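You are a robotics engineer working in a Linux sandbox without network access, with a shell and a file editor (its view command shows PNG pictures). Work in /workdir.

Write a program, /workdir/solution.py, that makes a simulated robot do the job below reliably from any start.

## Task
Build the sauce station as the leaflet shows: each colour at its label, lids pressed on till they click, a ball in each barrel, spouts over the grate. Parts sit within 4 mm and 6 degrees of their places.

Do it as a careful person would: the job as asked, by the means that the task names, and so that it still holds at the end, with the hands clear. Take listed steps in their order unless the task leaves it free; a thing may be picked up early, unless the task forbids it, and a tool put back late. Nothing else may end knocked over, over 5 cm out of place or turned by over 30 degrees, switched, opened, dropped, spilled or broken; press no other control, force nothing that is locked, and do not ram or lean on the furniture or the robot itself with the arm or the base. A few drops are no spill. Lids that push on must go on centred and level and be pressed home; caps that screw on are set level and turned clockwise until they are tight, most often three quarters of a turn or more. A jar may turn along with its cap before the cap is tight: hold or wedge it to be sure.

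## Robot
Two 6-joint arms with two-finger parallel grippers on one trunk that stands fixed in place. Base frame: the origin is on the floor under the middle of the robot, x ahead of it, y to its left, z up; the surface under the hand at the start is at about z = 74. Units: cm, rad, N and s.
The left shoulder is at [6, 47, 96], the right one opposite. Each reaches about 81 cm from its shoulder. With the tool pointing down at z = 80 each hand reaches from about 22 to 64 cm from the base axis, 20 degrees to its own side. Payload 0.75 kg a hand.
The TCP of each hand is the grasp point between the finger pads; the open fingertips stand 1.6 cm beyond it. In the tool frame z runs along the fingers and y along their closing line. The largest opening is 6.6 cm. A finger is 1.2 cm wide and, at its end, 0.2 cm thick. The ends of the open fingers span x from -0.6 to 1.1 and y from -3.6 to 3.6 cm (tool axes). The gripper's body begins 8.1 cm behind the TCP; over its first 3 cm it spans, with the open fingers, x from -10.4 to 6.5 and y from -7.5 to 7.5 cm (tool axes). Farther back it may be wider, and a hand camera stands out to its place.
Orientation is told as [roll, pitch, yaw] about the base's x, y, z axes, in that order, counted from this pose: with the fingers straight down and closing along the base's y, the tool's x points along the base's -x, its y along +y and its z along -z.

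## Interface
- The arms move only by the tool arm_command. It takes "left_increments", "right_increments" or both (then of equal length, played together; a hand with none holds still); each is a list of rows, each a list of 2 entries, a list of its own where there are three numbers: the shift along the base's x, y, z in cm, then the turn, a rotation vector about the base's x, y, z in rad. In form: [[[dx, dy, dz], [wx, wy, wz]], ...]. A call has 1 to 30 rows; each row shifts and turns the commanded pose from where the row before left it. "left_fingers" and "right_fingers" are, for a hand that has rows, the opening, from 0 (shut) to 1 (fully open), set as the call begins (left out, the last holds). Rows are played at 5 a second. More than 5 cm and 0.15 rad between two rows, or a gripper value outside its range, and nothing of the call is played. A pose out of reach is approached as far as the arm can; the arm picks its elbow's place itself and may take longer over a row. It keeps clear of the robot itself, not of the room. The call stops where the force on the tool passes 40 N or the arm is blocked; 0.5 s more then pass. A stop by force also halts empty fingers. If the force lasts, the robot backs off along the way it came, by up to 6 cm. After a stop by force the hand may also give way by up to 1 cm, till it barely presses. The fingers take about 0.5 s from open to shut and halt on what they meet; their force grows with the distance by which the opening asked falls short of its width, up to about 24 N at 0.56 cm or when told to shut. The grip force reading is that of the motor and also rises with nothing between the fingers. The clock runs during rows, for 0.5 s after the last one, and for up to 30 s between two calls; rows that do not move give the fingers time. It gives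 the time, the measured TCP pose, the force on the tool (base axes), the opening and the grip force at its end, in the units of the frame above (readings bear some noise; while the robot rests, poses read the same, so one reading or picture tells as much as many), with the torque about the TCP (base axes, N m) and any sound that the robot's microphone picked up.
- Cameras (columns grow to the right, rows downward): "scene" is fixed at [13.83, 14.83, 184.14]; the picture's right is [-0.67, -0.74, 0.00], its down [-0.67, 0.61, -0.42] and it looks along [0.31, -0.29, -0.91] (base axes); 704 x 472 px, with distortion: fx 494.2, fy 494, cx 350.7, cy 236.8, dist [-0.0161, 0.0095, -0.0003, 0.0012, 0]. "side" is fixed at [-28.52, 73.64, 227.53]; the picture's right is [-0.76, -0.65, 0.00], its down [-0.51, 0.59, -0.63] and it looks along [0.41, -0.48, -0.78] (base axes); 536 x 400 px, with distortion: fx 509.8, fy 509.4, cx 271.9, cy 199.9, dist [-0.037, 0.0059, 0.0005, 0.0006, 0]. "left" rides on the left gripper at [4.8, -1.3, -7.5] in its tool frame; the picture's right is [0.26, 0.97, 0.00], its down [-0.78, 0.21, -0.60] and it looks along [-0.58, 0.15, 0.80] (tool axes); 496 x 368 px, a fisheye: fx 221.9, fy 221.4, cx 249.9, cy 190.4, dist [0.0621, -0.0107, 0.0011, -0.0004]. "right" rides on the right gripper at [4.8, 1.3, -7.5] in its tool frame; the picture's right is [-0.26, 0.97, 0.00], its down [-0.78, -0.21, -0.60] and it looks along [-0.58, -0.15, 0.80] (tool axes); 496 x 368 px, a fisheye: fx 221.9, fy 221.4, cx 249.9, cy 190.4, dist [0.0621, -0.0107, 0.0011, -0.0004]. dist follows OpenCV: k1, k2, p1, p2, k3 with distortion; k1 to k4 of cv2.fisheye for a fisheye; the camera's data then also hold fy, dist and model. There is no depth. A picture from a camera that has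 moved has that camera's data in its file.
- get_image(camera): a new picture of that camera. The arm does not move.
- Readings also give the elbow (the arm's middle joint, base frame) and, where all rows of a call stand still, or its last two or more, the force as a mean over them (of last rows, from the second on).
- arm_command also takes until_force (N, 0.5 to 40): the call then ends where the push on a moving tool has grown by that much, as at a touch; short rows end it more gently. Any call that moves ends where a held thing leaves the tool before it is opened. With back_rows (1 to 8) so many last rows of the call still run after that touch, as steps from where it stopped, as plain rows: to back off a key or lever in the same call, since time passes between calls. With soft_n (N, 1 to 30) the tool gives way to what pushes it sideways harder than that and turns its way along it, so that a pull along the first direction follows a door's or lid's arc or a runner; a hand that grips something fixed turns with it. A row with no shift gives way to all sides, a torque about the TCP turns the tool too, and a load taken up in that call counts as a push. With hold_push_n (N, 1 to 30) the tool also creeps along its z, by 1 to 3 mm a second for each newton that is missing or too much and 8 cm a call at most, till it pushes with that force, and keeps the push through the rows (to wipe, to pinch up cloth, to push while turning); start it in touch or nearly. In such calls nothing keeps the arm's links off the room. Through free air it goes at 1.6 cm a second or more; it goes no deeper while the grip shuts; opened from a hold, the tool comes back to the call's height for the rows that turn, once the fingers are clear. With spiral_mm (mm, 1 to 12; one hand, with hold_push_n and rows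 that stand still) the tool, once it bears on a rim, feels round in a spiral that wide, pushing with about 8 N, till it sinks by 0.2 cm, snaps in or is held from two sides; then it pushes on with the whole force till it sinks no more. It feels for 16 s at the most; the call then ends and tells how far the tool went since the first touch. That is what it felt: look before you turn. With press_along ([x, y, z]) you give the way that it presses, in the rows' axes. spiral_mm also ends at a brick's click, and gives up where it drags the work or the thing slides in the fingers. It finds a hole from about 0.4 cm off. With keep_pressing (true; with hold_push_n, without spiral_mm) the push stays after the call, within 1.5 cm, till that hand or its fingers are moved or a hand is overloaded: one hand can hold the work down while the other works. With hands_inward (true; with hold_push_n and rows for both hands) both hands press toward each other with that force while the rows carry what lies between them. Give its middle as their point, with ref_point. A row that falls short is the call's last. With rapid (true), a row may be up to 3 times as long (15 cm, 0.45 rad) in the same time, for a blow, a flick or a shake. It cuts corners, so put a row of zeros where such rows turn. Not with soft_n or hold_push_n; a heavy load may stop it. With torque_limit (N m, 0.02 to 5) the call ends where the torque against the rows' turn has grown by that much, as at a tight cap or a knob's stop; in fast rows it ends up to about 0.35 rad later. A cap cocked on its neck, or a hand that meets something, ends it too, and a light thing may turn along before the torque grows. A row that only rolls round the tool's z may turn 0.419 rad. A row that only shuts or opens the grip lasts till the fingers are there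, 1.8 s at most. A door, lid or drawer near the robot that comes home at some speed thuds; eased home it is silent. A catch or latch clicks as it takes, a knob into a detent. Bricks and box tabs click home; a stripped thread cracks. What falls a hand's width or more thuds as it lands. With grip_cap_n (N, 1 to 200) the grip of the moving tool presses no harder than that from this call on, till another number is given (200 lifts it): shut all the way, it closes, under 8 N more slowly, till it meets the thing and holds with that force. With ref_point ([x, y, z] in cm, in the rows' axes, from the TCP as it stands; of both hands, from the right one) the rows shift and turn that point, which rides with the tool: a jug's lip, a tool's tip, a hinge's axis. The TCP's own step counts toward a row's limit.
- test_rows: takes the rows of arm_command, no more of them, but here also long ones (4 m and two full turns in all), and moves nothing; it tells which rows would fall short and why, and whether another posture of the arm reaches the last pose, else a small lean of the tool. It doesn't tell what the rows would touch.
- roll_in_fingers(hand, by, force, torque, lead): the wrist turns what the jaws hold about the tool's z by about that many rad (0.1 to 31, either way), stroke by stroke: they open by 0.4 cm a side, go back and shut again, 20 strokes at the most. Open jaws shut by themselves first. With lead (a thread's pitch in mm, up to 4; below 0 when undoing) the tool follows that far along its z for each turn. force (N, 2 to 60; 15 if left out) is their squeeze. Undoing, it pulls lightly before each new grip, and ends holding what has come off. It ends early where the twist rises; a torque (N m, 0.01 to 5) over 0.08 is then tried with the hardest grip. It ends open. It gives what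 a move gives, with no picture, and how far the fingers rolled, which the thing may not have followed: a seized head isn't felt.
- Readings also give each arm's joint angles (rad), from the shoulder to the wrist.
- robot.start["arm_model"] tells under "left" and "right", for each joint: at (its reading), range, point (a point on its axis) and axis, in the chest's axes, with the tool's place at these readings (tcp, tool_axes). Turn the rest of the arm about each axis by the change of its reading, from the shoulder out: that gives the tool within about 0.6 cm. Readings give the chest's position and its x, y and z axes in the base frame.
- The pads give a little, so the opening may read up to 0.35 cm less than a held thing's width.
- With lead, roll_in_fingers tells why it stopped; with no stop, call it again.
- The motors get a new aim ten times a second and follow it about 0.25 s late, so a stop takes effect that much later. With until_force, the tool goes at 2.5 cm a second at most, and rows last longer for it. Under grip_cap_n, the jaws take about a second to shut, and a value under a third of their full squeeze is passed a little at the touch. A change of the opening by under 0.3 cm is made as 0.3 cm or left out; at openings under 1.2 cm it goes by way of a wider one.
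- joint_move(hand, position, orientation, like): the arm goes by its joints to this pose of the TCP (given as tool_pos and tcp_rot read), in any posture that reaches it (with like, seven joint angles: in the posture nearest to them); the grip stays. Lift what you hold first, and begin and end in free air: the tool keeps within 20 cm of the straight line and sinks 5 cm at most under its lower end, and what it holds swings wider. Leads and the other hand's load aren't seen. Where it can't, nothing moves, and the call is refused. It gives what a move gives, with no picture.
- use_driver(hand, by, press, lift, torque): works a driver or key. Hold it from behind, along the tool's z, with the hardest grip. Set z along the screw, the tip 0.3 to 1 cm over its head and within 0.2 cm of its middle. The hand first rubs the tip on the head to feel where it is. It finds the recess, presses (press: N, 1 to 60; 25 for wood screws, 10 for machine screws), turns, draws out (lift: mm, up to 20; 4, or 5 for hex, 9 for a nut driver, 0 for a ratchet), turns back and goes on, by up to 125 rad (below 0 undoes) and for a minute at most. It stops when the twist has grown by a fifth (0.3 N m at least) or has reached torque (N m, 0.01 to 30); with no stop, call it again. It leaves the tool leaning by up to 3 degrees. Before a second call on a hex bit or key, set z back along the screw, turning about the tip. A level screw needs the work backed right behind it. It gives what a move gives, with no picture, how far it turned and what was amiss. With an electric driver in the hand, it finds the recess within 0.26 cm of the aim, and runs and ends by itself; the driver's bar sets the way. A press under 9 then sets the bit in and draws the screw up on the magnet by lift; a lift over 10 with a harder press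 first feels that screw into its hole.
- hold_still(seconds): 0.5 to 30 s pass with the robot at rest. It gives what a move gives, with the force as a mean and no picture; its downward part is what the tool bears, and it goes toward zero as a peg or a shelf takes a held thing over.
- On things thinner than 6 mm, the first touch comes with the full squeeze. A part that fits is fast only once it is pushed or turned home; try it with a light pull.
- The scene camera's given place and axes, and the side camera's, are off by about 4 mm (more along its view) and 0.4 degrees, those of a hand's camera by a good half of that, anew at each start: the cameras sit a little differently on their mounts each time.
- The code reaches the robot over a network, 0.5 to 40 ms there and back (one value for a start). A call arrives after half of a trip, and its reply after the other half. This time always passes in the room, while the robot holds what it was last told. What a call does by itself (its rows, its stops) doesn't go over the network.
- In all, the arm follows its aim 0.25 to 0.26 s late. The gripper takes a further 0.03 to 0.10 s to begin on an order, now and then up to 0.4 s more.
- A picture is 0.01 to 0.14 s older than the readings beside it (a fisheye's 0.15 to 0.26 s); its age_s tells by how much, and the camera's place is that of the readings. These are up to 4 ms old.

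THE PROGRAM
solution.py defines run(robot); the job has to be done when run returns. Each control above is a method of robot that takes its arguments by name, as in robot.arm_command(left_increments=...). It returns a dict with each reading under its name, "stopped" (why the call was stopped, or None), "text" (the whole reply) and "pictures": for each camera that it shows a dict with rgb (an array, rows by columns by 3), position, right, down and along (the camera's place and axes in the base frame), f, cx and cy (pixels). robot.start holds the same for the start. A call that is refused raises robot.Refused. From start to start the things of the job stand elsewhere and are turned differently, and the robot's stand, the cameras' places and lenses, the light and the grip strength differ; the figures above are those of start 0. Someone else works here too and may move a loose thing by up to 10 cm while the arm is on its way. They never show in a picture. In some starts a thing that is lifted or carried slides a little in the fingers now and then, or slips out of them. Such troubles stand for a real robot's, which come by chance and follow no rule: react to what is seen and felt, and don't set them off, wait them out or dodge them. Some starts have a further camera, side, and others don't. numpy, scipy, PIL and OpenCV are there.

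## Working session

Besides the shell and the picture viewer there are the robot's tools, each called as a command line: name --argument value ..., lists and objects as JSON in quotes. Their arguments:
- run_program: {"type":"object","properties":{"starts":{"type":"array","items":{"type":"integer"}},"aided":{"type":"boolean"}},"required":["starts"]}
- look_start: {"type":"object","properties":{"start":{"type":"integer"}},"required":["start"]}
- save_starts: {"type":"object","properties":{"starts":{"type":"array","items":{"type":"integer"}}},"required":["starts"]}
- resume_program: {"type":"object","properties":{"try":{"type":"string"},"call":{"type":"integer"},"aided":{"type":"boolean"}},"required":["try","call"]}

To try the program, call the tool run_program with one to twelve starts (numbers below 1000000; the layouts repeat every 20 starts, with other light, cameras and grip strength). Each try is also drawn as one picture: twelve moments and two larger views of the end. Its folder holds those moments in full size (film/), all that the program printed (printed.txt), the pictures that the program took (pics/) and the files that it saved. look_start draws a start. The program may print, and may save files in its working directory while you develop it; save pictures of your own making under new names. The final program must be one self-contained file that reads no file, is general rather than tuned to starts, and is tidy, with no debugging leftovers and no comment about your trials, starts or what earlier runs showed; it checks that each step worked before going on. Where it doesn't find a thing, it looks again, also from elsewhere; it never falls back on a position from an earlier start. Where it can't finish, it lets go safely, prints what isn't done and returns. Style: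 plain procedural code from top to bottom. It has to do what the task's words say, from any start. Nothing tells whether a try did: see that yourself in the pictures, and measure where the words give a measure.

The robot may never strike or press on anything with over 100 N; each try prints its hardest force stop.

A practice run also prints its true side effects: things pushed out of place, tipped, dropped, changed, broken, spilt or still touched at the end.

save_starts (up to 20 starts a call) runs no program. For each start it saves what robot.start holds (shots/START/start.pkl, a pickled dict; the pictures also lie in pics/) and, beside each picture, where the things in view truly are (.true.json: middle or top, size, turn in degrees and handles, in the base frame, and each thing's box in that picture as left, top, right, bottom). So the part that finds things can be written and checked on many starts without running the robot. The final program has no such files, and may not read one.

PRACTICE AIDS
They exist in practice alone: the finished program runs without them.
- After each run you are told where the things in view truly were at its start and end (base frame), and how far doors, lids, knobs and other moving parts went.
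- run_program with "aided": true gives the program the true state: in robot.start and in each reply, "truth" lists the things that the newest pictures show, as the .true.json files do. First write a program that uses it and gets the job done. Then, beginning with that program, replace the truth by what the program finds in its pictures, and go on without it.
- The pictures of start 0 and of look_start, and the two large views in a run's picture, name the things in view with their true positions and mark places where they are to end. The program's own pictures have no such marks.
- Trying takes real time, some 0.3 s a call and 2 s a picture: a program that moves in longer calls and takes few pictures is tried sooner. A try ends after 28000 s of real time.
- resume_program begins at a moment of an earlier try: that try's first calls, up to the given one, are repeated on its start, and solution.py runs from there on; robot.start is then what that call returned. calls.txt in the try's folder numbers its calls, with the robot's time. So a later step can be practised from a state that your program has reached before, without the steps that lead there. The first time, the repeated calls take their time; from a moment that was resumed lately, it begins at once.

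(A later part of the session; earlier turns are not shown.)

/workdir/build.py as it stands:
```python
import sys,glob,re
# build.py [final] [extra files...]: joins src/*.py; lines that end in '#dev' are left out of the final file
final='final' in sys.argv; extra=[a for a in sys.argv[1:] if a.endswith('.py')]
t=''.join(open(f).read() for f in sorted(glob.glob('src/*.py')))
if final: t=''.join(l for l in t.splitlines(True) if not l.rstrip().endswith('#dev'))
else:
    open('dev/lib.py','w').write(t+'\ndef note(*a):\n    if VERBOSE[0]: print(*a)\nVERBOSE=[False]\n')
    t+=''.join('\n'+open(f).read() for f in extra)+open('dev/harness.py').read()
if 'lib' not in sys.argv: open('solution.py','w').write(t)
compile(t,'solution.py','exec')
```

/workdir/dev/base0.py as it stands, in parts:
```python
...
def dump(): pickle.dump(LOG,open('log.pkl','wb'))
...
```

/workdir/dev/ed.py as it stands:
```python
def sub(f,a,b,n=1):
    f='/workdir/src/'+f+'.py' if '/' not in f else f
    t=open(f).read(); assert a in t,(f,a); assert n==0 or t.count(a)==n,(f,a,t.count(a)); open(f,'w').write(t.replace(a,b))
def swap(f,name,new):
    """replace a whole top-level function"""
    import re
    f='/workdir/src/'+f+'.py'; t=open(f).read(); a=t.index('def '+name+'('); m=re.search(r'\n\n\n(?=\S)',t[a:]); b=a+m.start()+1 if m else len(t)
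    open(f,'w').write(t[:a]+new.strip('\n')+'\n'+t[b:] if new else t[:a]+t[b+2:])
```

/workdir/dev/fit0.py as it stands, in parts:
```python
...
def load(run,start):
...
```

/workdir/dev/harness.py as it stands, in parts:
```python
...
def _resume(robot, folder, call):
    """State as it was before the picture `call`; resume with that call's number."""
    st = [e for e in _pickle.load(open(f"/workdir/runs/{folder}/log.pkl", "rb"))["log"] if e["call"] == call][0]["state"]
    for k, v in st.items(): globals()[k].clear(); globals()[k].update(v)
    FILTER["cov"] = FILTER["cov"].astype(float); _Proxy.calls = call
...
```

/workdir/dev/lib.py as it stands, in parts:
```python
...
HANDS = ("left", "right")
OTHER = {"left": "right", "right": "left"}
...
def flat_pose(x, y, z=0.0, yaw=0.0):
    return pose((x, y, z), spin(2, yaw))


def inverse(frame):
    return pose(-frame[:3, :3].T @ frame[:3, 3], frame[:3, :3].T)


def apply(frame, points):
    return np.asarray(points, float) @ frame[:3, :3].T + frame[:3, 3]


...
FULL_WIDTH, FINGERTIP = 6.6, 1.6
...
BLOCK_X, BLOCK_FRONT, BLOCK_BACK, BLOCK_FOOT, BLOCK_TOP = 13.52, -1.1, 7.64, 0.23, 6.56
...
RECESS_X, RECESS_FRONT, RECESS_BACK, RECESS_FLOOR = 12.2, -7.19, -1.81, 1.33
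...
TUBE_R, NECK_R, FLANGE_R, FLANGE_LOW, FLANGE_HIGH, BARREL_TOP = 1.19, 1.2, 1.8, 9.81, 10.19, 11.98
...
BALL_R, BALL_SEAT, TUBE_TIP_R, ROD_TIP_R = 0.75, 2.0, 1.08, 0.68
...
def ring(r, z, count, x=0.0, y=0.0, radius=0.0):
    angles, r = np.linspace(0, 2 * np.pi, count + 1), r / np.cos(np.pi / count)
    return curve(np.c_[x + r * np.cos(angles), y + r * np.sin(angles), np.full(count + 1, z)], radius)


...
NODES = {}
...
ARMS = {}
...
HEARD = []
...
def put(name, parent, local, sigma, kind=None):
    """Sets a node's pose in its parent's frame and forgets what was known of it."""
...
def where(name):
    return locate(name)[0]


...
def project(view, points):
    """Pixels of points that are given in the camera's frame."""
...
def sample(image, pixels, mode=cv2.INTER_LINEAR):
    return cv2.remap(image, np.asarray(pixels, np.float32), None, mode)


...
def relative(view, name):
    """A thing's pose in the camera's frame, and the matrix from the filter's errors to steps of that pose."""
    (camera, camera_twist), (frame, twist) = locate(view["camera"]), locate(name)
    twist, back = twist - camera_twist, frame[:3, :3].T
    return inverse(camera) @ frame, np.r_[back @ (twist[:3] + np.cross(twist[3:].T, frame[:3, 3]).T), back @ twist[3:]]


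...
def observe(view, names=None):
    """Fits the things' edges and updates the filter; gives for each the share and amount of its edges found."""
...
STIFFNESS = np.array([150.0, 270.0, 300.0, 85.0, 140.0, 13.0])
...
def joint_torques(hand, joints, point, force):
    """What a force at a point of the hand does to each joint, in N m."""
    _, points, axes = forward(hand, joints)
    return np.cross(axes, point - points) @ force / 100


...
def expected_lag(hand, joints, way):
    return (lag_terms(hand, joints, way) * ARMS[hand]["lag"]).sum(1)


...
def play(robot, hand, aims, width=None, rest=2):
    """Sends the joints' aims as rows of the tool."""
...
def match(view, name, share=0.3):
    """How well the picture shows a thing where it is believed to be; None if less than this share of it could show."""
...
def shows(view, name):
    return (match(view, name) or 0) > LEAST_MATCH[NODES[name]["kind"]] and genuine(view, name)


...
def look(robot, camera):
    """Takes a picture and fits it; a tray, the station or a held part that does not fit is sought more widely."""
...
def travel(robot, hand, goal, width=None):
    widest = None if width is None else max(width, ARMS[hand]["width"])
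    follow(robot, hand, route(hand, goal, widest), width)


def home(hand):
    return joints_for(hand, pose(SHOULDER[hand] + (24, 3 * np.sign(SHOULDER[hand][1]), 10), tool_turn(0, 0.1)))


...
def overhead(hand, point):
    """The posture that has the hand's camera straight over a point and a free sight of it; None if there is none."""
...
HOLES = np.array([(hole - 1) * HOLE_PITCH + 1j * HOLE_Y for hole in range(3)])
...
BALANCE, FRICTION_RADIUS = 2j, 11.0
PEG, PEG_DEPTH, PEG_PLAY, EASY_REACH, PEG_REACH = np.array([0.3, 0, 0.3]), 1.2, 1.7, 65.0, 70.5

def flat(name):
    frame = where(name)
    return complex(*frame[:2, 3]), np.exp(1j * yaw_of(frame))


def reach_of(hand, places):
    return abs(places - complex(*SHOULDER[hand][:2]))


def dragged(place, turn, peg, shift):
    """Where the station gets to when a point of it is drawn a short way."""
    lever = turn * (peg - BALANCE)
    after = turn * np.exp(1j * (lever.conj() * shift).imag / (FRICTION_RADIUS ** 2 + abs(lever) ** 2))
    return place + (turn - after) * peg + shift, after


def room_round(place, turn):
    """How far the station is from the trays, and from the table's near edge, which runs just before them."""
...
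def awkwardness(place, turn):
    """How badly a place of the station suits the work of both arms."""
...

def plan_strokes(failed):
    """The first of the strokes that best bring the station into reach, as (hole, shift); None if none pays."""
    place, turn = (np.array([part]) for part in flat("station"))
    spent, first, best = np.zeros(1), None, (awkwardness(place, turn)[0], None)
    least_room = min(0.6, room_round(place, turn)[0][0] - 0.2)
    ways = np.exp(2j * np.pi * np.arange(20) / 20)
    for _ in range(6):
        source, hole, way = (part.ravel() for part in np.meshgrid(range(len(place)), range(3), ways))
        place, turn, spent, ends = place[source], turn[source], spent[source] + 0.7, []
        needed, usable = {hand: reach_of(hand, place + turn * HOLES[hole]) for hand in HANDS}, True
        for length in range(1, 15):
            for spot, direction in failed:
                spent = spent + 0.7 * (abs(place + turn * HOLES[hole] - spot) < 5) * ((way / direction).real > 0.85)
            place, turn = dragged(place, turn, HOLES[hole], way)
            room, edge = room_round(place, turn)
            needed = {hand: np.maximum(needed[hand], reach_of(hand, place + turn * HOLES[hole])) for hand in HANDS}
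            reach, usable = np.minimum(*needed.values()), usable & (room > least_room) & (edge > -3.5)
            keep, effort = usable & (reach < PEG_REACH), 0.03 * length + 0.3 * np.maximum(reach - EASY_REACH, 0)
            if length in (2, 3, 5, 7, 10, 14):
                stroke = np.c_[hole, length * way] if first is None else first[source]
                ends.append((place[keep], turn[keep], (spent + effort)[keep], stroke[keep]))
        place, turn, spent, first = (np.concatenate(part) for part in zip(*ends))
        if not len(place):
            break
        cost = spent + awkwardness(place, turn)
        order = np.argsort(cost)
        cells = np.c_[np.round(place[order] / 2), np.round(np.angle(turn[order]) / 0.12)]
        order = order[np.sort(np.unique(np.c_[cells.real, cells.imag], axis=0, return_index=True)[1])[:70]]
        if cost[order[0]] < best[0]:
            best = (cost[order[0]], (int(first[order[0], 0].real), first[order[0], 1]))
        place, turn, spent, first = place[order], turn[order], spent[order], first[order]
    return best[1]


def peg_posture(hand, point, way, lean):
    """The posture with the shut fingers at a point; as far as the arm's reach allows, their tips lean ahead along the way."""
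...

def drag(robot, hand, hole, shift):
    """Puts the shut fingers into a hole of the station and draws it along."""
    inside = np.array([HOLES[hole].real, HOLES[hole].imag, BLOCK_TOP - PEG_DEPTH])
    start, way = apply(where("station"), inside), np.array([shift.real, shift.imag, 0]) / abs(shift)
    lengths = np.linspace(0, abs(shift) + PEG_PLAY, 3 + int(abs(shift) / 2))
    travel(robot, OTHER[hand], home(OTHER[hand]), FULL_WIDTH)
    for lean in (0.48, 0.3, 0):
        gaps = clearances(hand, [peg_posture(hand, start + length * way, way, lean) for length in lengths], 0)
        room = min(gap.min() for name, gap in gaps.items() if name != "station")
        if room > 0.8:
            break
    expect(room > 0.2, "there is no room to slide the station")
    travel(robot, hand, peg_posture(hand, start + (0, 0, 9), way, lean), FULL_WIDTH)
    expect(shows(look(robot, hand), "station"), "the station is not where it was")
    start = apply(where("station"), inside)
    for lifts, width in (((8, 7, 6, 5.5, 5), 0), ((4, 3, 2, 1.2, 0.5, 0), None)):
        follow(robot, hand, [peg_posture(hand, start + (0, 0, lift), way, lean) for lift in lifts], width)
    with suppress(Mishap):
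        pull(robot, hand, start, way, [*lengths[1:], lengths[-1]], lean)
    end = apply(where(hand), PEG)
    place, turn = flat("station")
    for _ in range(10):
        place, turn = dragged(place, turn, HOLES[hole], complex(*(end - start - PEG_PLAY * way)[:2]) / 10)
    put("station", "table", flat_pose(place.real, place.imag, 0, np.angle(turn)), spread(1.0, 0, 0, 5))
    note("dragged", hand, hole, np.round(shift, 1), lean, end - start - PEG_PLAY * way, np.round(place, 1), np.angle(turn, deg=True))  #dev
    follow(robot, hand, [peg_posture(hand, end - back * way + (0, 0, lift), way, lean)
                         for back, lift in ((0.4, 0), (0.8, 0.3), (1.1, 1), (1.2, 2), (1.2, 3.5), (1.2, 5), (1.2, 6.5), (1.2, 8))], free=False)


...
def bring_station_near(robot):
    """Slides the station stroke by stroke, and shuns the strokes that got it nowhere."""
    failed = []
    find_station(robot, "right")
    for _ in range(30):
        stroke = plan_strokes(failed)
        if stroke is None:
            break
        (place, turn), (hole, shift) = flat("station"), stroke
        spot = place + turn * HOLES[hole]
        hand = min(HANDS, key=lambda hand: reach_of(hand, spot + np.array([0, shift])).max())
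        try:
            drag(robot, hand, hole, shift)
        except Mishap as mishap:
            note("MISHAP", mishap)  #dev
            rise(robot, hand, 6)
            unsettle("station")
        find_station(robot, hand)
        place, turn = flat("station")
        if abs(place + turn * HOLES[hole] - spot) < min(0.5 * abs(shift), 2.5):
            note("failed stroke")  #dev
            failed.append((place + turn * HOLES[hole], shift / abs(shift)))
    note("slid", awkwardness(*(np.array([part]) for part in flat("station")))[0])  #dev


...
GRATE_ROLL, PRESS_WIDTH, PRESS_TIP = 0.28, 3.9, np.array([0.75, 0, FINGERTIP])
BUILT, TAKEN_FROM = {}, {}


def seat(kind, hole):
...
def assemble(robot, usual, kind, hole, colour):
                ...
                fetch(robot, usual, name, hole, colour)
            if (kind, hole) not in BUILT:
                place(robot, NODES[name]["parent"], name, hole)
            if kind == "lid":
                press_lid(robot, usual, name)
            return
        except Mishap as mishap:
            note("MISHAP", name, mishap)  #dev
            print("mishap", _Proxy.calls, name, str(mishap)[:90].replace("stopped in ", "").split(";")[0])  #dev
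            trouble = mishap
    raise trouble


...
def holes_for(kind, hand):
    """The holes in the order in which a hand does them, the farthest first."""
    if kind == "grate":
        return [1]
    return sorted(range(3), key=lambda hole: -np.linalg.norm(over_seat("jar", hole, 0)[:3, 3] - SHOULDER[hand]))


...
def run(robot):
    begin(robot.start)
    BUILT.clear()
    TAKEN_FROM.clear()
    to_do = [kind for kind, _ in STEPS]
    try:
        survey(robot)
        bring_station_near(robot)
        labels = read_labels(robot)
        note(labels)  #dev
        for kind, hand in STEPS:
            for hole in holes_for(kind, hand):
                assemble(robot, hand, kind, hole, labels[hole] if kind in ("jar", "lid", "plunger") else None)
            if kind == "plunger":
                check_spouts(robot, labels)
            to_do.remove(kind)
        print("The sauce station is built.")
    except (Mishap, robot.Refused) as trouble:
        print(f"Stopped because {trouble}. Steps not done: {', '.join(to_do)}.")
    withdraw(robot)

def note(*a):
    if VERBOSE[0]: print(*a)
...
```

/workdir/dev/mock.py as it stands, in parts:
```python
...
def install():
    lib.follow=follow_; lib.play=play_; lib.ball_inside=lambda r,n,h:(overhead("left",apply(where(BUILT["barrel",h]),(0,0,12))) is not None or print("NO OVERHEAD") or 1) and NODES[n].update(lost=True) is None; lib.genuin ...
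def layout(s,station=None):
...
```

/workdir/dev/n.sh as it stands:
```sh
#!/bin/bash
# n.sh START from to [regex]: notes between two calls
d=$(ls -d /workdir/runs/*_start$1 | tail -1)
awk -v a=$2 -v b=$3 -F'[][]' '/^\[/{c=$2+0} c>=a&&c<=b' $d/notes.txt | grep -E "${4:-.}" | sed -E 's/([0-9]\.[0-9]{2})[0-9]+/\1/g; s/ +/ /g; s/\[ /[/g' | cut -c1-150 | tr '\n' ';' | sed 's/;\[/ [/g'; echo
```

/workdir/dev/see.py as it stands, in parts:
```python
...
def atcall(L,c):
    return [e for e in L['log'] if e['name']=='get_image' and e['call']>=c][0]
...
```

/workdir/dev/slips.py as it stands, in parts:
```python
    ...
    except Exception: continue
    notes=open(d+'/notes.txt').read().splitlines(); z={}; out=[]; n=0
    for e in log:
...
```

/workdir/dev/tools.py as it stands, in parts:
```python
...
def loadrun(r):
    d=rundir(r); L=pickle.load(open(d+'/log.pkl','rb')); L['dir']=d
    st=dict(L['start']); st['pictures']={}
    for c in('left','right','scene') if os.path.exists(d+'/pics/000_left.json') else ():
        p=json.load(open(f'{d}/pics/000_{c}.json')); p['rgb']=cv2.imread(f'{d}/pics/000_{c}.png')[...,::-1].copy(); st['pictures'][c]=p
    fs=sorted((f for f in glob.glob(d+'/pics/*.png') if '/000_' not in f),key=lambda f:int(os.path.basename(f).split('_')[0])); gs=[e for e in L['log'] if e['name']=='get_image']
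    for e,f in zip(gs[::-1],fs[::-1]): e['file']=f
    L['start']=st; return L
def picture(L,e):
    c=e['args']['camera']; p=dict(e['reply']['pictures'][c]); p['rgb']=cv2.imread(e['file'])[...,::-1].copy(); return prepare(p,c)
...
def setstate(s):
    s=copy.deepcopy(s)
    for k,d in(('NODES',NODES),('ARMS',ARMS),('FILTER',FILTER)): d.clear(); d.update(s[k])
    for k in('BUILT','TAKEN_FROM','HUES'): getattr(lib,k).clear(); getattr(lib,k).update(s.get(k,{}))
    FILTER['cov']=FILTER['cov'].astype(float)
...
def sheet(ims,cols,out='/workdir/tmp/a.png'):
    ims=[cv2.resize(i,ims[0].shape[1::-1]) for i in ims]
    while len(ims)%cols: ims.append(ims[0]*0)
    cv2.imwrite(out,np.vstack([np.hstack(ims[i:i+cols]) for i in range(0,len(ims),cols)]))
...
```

```bash
cd /workdir; cat > tmp/e4.py <<'EOF'
import sys; sys.path.insert(0,'dev')
from ed import *
sub('h_slide','''PEG, PEG_DEPTH, PEG_PLAY, EASY_REACH, PEG_REACH = np.array([0.3, 0, 0.3]), 1.2, 1.7, 65.0, 70.5''',
'''PEG, PEG_DEPTH, PEG_PLAY, EASY_REACH, PEG_REACH = np.array([0.3, 0, 0.3]), 1.2, 1.7, 64.0, 69.0
# The shut fingers catch in one of the three holes or, to draw the station forwards only, behind the front lip of its recess.
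CATCHES = np.r_[HOLES, HOLES.real + 1j * (RECESS_FRONT + PEG_PLAY + 0.5)]''')
swap('h_slide','plan_strokes','''
def plan_strokes(failed):
    """The first of the strokes that best bring the station into reach, as (catch, shift); None if none pays."""
    place, turn = (np.array([part]) for part in flat("station"))
    spent, first, best = np.zeros(1), None, (awkwardness(place, turn)[0], None)
    least_room = min(0.6, room_round(place, turn)[0][0] - 0.2)
    ways = np.exp(2j * np.pi * np.arange(20) / 20)
    for _ in range(6):
        source, catch, way = (part.ravel() for part in np.meshgrid(range(len(place)), range(len(CATCHES)), ways))
        source, catch, way = (part[(catch < 3) | ((way / turn[source]).imag < -0.85)] for part in (source, catch, way))
        place, turn, spent, ends = place[source], turn[source], spent[source] + np.where(catch < 3, 0.7, 1.2), []
        needed, usable = {hand: reach_of(hand, place + turn * CATCHES[catch]) for hand in HANDS}, True
        for length in range(1, 15):
            for spot, direction in failed:
                spent = spent + 0.5 * (abs(place + turn * CATCHES[catch] - spot) < 5) * ((way / direction).real > 0.85)
            place, turn = dragged(place, turn, CATCHES[catch], way)
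            room, edge = room_round(place, turn)
            needed = {hand: np.maximum(needed[hand], reach_of(hand, place + turn * CATCHES[catch])) for hand in HANDS}
            reach, usable = np.minimum(*needed.values()), usable & (room > least_room) & (edge > -3.5)
            keep, effort = usable & (reach < PEG_REACH), 0.03 * length + 0.3 * np.maximum(reach - EASY_REACH, 0)
            if length in (2, 3, 5, 7, 10, 14):
                stroke = np.c_[catch, length * way] if first is None else first[source]
                ends.append((place[keep], turn[keep], (spent + effort)[keep], stroke[keep]))
        place, turn, spent, first = (np.concatenate(part) for part in zip(*ends))
        if not len(place):
            break
        cost = spent + awkwardness(place, turn)
        order = np.argsort(cost)
        cells = np.c_[np.round(place[order] / 2), np.round(np.angle(turn[order]) / 0.12)]
        order = order[np.sort(np.unique(np.c_[cells.real, cells.imag], axis=0, return_index=True)[1])[:70]]
        if cost[order[0]] < best[0]:
            best = (cost[order[0]], (int(first[order[0], 0].real), first[order[0], 1]))
        place, turn, spent, first = place[order], turn[order], spent[order], first[order]
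    return best[1]
''')
swap('h_slide','pull','''
def pull(robot, hand, start, way, lengths, lean, press):
    """Leads the fingers along a line; the soft joints' aims lead by a level pull that grows with what they fall short."""
    arm, force = ARMS[hand], 6 * way - (0, 0, press)
    for length in [*lengths[1:], lengths[-1], lengths[-1], lengths[-1]]:
        wanted = peg_posture(hand, start + length * way, way, lean)
        aim = wanted + joint_torques(hand, wanted, start + length * way, force) / STIFFNESS
        play(robot, hand, np.linspace(arm["aim"], aim - expected_lag(hand, wanted, np.sign(wanted - arm["joints"])), 7)[1:], rest=1)
        short = start + length * way - apply(where(hand), PEG)
        force = force + 3.5 * short * (1, 1, 0) * (length > PEG_PLAY)
        note("drag", length, short, force, arm["force"])  #dev
        if np.hypot(*force[:2]) > 28 or not -1.5 < short[2] < 1.1 or length == lengths[-1] and short @ way < 0.5:
            break
    play(robot, hand, np.linspace(arm["aim"], arm["joints"] - expected_lag(hand, arm["joints"], np.zeros(6)), 5)[1:])
''')
sub('h_slide','''def drag(robot, hand, hole, shift):
    """Puts the shut fingers into a hole of the station and draws it along."""
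    inside = np.array([HOLES[hole].real, HOLES[hole].imag, BLOCK_TOP - PEG_DEPTH])
''','''def drag(robot, hand, catch, shift):
    """Puts the shut fingers into a catch of the station and draws it along."""
    inside = np.array([CATCHES[catch].real, CATCHES[catch].imag, BLOCK_TOP - PEG_DEPTH if catch < 3 else RECESS_FLOOR + FINGERTIP - PEG[2]])
''')
sub('h_slide','for lean in (0.48, 0.3, 0):','for lean in (0.48, 0.3, 0) if catch < 3 else (0.3, 0):')
sub('h_slide','pull(robot, hand, start, way, [*lengths[1:], lengths[-1]], lean)','pull(robot, hand, start, way, lengths, lean, 0 if catch < 3 else 8)')
sub('h_slide','dragged(place, turn, HOLES[hole], complex','dragged(place, turn, CATCHES[catch], complex')
sub('h_slide','note("dragged", hand, hole,','note("dragged", hand, catch,')
sub('h_slide','(hole, shift) = flat("station"), stroke','(catch, shift) = flat("station"), stroke')
sub('h_slide','drag(robot, hand, hole, shift)','drag(robot, hand, catch, shift)')
sub('h_slide','turn * HOLES[hole]','turn * CATCHES[catch]',0)
EOF
python tmp/e4.py; cat > dev/x_far.py <<'EOF'
def run(robot):
    _resume(robot, "016_start145", 44)
    bring_station_near(robot)
    print(flat("station")[0], np.angle(flat("station")[1], deg=True), awkwardness(*(np.array([part]) for part in flat("station")))[0])
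EOF
python build.py dev/x_far.py
```

```text
(no output)
```

resume_program --try "016_start145" --call 44

```text
start 145: the program ran to its end; ended at 305 s after 77 calls; force stops 0; side effects: none; picture: runs/017_start145/film.png
truly, at the start (base frame, cm): sauce station middle [57.2, -2.6, 77.3], turned -90.0 degrees; brown sauce jar middle [66.8, 18.2, 79.4], turned -89.0 degrees; pump barrel middle [55.0, -21.5, 80.4], turned -88.0 degrees; valve ball middle [47.5, 33.6, 75.2], turned -89.0 degrees; pump spring middle [47.6, -22.2, 76.6], turned -88.0 degrees; brown plunger middle [66.0, -34.4, 79.1], turned -88.0 degrees; yellow sauce jar middle [66.5, 35.6, 79.4], turned -89.0 degrees; pump barrel middle [55.2, -28.1, 80.4], turned -88.0 degrees; valve ball middle [47.7, 26.6, 75.2], turned -89.0 degrees; pump spring middle [47.7, -28.6, 76.6], turned -88.0 degrees; yellow plunger middle [65.7, -21.2, 79.1], turned -88.0 degrees; red sauce jar middle [66.7, 26.9, 79.4], turned -89.0 degrees; pump barrel middle [55.4, -34.7, 80.4], turned -88.0 degrees; valve ball middle [47.8, 19.6, 75.2], turned -89.0 degrees; pump spring middle [47.9, -35.0, 76.6], turned -88.0 degrees; red plunger middle [65.8, -27.8, 79.1], turned -88.0 degrees
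truly, at the end (base frame, cm): sauce station middle [48.7, -0.8, 77.3], turned -88.0 degrees; brown sauce jar middle [66.7, 19.2, 79.4], turned -90.0 degrees; pump barrel middle [55.0, -21.5, 80.4], turned -88.0 degrees; valve ball middle [47.8, 34.9, 75.2], turned -90.0 degrees; pump spring middle [47.6, -22.2, 76.6], turned -88.0 degrees; brown plunger middle [66.0, -34.4, 79.1], turned -88.0 degrees; yellow sauce jar middle [66.8, 36.6, 79.4], turned -90.0 degrees; pump barrel middle [55.2, -28.1, 80.4], turned -88.0 degrees; valve ball middle [47.8, 27.9, 75.2], turned -90.0 degrees; pump spring middle [47.7, -28.6, 76.6], turned -88.0 degrees; yellow plunger middle [65.7, -21.2, 79.1], turned -88.0 degrees; red sauce jar middle [66.8, 27.9, 79.4], turned -90.0 degrees; pump barrel middle [55.4, -34.7, 80.4], turned -88.0 degrees; valve ball middle [47.8, 20.9, 75.2], turned -90.0 degrees; pump spring middle [47.9, -35.0, 76.6], turned -88.0 degrees; red plunger middle [65.8, -27.8, 79.1], turned -88.0 degrees
(48.865343185086594-0.3672592355514017j) -88.3484587700621 8.453534562530649
calls 121 real 141 cpu 9
```

```bash
cd /workdir; dev/n.sh 145 0 170 'drag|station|slid|plan|failed|MISH|STOP|Error'
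```

```text
[47] station 0.76 (63.4-0.7j) -90.05 [54] drag 1.74 [-0.04 -0.05 0.02] [-6.13 -0.17 -8. ] [17.6 7. -2.6] [55] drag 3.48 [-0.8 0.46 -0.03] [-8.94 1.44 -8. ] [10.3 -1.2 7.7] [56] drag 5.22 [0.28 -0.32 0.14] [-7.95 0.33 -8. ] [17.6 6.1 -2.2] [57] drag 6.96 [-0.55 0.29 -0.03] [-9.86 1.35 -8. ] [27.5 10.1 -2.3] [58] drag 8.7 [-0.71 0.58 0.1 ] [-12.35 3.36 -8. ] [8.2 -6.3 8.3] [59] drag 8.7 [-0.54 0.54 0.15] [-14.22 5.26 -8. ] [7.5 -11.2 12. ] [60] drag 8.7 [0.67 -0.46 0.07] [-11.86 3.64 -8. ] [19.7 3. -2.6] [61] dragged right 5 (-7+0j) 0.3 [-7.79 0.51 -0.1 ] (57.7-1.8j) -105.16 [64] astray right {'station': 0.37} 0. [64] search station right camera [0.77 0.77 0.77 0.77] [58.56 -0.19 73.93] [64] station 0.77 (58.6-0.2j) -108.28 [72] drag 1.74 [0.18 -0.12 0.06] [-5.38 -0.41 -8. ] [2.2 -0.5 -3. ] [73] drag 3.48 [-0.48 -0.06 0.16] [-7.05 -0.62 -8. ] [-2. 4.8 4.7] [74] drag 5.22 [-0.25 -0.04 -0.01] [-7.91 -0.77 -8. ] [19.6 -8.2 -1.7] [75] drag 6.96 [-0.08 -0.15 -0.09] [-8.2 -1.29 -8. ] [7.5 1.6 -1.1] [76] drag 8.7 [1.29 0.67 0.96] [-3.68 1.05 -8. ] [-15. 12.1 5.5] [77] dragged left 3 (-7+0j) 0.3 [-8.18 -0.88 -0.58] (53.7+0j) -88.96 [80] astray left {'station': 0.18} -0. [80] search station left camera [0.77 0.77 0.77 0.77] [55.26 -0.32 73.9 ] [80] station 0.77 (55.3-0.3j) -94.08 [86] drag 1.74 [-0.07 0.02 0.09] [-5.96 -1.77 -8. ] [10.1 -1.6 11.1] [87] drag 3.48 [-1.2 -0.72 -0.04] [-10.15 -4.28 -8. ] [27.8 -12.5 -1.6] [88] drag 5.22 [-1.97 -1.26 -0.03] [-17.06 -8.69 -8. ] [8.8 15.5 6.5] [89] drag 6.96 [-2.44 -1.89 -0.07] [-25.61 -15.29 -8. ] [31.5 -3.2 -4.1] [90] dragged left 4 (-6.7-2.2j) 0.3 [-2.47 0.19 0.51] (52.8-0.1j) -94.14 [93] station 0.51 (52.7+0.5j) -95.18 [99] drag 1.68 [0.15 0.53 -0.4 ] [-6. 0. 0.] [25. -13.3 -4.1] [100] drag 3.35 [-0.35 0.05 -0.5 ] [-7.22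 0.18 0. ] [10.6 -2.5 -4.5] [101] drag 5.03 [-0.63 -0.2 -0.68] [-9.42 -0.53 0. ] [27.1 -10.7 -2. ] [102] drag 6.7 [-0.86 -0.27 -0.79] [-12.42 -1.47 0. ] [1.2 9.8 5.4] [103] drag 6.7 [-0.23 -0.19 -0.31] [-13.24 -2.13 0. ] [5.2 8. 5.8] [104] dragged left 0 (-5+0j) 0.48 [-4.65 -0.01 0.74] (49.9-0.3j) -83.75 [107] station 0.78 (49.9+0.2j) -83.8 [115] drag 1.23 [0.37 -0.42 0.24] [-5.71 -1.85 0. ] [3. 0.6 2.5] [116] drag 2.47 [-0.13 -0.38 0.04] [-6.15 -3.2 0. ] [2.2 0.8 1. ] [117] drag 3.7 [-0.12 -0.11 -0.19] [-6.58 -3.57 0. ] [22.7 14.1 -5. ] [118] dragged right 2 (-1.9-0.6j) 0.48 [-1.94 -0.51 0.21] (48.7+0.1j) -88.83 [121] station 0.8 (48.9-0.4j) -88.35 [121] slid 8.45;
```

```bash
cd /workdir; cat dev/slips.py | head -20; grep -l -E "left the tool|slipped" runs/0*/notes.txt | xargs grep -h -c -E "MISHAP.*(left the tool|slipped)" | tr '\n' ' '; grep -E "MISHAP.*(left the tool|slipped)" runs/0*/notes.txt | sed -E 's/notes.txt//; s/stopped in//; s/runs.//' | cut -c1-90; grep -h " bore " runs/015*/notes.txt | awk '{printf "%s/%s ", $4, $7}' | sed -E 's/([0-9]\.[0-9]{2})[0-9]+/\1/g'; dev/n.sh 134 370 400 'MISH|search|plan|before|grip|lifted'
```

```text
from tools import *
for d in sorted(glob.glob('/workdir/runs/0*')):
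    if os.path.basename(d)[:3]<sys.argv[1] or not os.path.exists(d+'/log.pkl'): continue
    try: log=pickle.load(open(d+'/log.pkl','rb'))['log']
    except Exception: continue
    notes=open(d+'/notes.txt').read().splitlines(); z={}; out=[]; n=0
    for e in log:
        if e['name']!='arm_command': continue
        h='left' if 'left_increments' in e['args'] else 'right'; r=e['reply']
        if e['args'].get(h+'_fingers')==0 and r[h+'_gripper_width']>1: z[h]=(np.array(r[h+'_tool_pos']),r['time'],r[h+'_gripper_width']); n+=1
        if r['stopped'] and 'left the tool' in r['stopped']: out.append(f"{e['call']} w{z[h][2]} d{np.array(r[h+'_tool_pos'])-z[h][0]} t{r['time']-z[h][1]:.1f} {r['stopped'][11:17]} {r.get('heard')}")
    print(os.path.basename(d),'grips',n,out)
0 0 1 2 1 2 1 010_start60/:[159] MISHAP jar 1  row 7 (left hand): the held thing left the tool; the comm
011_start81/:[499] MISHAP ball 2  row 7 (left hand): the held thing left the tool; the com
011_start81/:[555] MISHAP ball 2  row 4 (left hand): the held thing left the tool; the com
011_start83/:[820] MISHAP plunger 0  row 8 (right hand): the held thing left the tool; the
011_start89/:[362] MISHAP jar 2  row 9 (left hand): the held thing left the tool; the comm
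011_start89/:[379] MISHAP jar 2  row 7 (left hand): the held thing left the tool; the comm
015_start134/:[378] MISHAP barrel 0  row 6 (right hand): the held thing left the tool; the
0.56/1. 0.55/0.61 0.48/0.75 0.54/0.77 0.67/0.88 0.57/0.71 0.56/0.67 0.68/0.83 0.57/0.68 0.57/0.72 0.57/0.64 0.52/0.79 0.54/0.79 0.65/0.87 0.57/0.74 0.55/0.71 0.57/0.79 0.56/0.73 0.56/0.69 0.59/0.98 0.52/0.75 0.55/0.83 0.68/0.77 0.58/0.62 0.56/0.53 0.54/0.73 0.52/0.79 0.58/0.48 0.64/0.79 0.53/0.85 0.56/0.71 0.53/0.63 0.55/0.66 0.55/0.76 [374] at grip [0.13 0. 0.06] [375] grip barrel 2.31 [378] MISHAP barrel 0 stopped in row 6 (right hand): the held thing left the tool; the commanded pose is now the measured one [381] plan barrel 2 right 3.76 25. [384] before barrel 2 0.63 [386] before barrel 2 0.63 [388] at grip [0.07 0.03 0.11] [389] grip barrel 2.28 [391] lifted barrel 2 0.74 2.28;
```

```bash
cd /workdir; grep " bore " runs/015*/notes.txt | awk '$7>0.84{print $1,$3}' ; cat > tmp/t24.py <<'EOF'
from see import *
import re
ims=[]; rows=[]
for d in sorted(glob.glob('/workdir/runs/'+sys.argv[1]+'*')):
    calls=[(int(m[1]),m[2]) for m in re.finditer(r'\[(\d+)\] (bore|empty) ',open(d+'/notes.txt').read())]
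    if not calls: continue
    L=loadrun(d)
    for c,tag in calls:
        e=atcall(L,c); setstate(e['state']); v=picture(L,e); observe(v)
        name=min((f'barrel {i}' for i in range(3)),key=lambda n:np.linalg.norm((where(n)-where(v['camera']))[:2,3])); f=relative(v,name)[0]
        g=np.dstack(np.meshgrid(*[np.linspace(-2,2,61)]*2)); P=np.dstack([g,np.full((61,61),2.0)])
        im=sample(v['rgb'].astype(np.float32),project(v,apply(f,P)),cv2.INTER_CUBIC); rows.append((os.path.basename(d),c,tag,im,inverse(f)[:3,3]))
pickle.dump(rows,open(f'tmp/bore{sys.argv[1]}.pkl','wb'))
for r in rows:
    im=r[3][...,::-1]; im=np.clip(im*110/np.median(im[15:46,15:46]),0,255).astype(np.uint8); ims.append(cv2.resize(im,(90,90),interpolation=cv2.INTER_CUBIC))
sheet(ims,12)
EOF
./py tmp/t24.py 015
```

```text
runs/015_start120/notes.txt:[472] left
runs/015_start121/notes.txt:[488] left
runs/015_start128/notes.txt:[647] left
runs/015_start131/notes.txt:[484] left
runs/015_start136/notes.txt:[578] left
```

View /workdir/tmp/a.png

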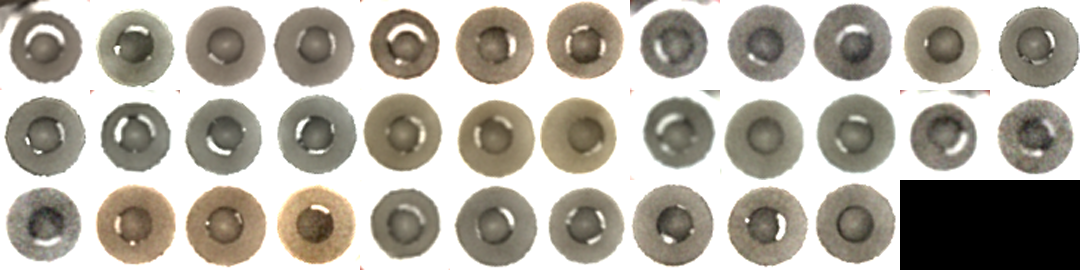

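```bash
cd /workdir; cat > tmp/t25.py <<'EOF'
from see import *
def score(im):
    g=cv2.GaussianBlur(im.mean(2),(0,0),1); s=lambda rs:sample(g,np.array([30+15*ring(r,0,24)[:,:2] for r in rs]))
    return np.percentile(s((.3,.45,.6)),20)/np.median(s((1.15,1.3)))
print(np.sort([score(r[3]) for r in pickle.load(open('tmp/bore015.pkl','rb'))]).round(2))
L=loadrun('runs/014_start115')
for c,n in ((521,1),(530,1)):
    e=atcall(L,c); setstate(e['state']); v=picture(L,e); observe(v); f=relative(v,f'barrel {n}')[0]
    g=np.dstack(np.meshgrid(*[np.linspace(-2,2,61)]*2)); print(score(sample(v['rgb'].astype(np.float32),project(v,apply(f,np.dstack([g,np.full((61,61),2.0)]))))))
EOF
./py tmp/t25.py
python - <<'EOF'
import sys; sys.path.insert(0,'dev')
from ed import *
swap('i_job','ball_inside','''
def dark_floor(view, barrel):
    """Whether the bottom of a barrel is darker than its wall, as it is with a ball; its bare floor is lighter."""
    rings = np.array([ring(r, BALL_SEAT, 24)[:, :3] for r in (0.3, 0.45, 0.6, 1.15, 1.3)])
    grey = sample(view["image"], project(view, apply(relative(view, barrel)[0], rings))).mean(2)
    note("bore", match(view, barrel), (np.percentile(grey[:3], 20) ** 2 - 2048) / (np.median(grey[3:]) ** 2 - 2048), " ".join(HEARD))  #dev
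    return np.percentile(grey[:3], 20) < np.median(grey[3:])


def ball_inside(robot, name, hole):
    """Looks straight down a barrel, and counts this ball as built in if one lies there."""
    barrel = BUILT["barrel", hole]
    for hand in HANDS:
        travel(robot, OTHER[hand], home(OTHER[hand]))
        joints = overhead(hand, apply(where(barrel), (0, 0, BARREL_TOP)))
        if joints is not None:
            travel(robot, hand, joints, FULL_WIDTH)
            view = look(robot, hand)
            if shows(view, barrel) and dark_floor(view, barrel):
                put(name, barrel, flat_pose(0, 0, BALL_SEAT - BALL_R), np.zeros(6))
                NODES[name]["lost"], BUILT["ball", hole] = True, name
                return True
    return False
''')
sub('i_job','''            for hole in holes_for(kind, hand):
''','''            for hole in holes_for(kind, hand) if kind == "ball" and EMPTY_TEST else ():  #dev
                note("empty?", ball_inside(robot, "ball 0", hole))  #dev
            for hole in holes_for(kind, hand):
''')
sub('i_job','BUILT, TAKEN_FROM = {}, {}\n','BUILT, TAKEN_FROM = {}, {}\nEMPTY_TEST = True  #dev\n')
EOF
python build.py
```

```text
[0.41 0.49 0.52 0.56 0.57 0.61 0.62 0.63 0.63 0.64 0.65 0.65 0.67 0.67 0.69 0.69 0.69 0.7  0.71 0.72 0.73 0.75 0.75 0.76 0.77 0.77 0.78 0.79 0.81 0.81 0.82 0.84 0.87 0.88]
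1.2451849
1.1564759
```

```bash
cd /workdir && ls && wc -l src/*.py && ls runs 2>/dev/null | tail -5; ls -d */ 
```

```text
build.py
dev
pics
py
runs
shots
solution.py
src
start0
tmp
   144 src/a_geometry.py
   142 src/b_shapes.py
   114 src/c_state.py
   300 src/d_vision.py
   151 src/e_motion.py
   296 src/f_search.py
   198 src/g_plan.py
   177 src/h_slide.py
   510 src/i_job.py
  2032 total
015_start136
015_start137
016_start125
016_start145
017_start145
dev/
pics/
runs/
shots/
src/
start0/
tmp/
```

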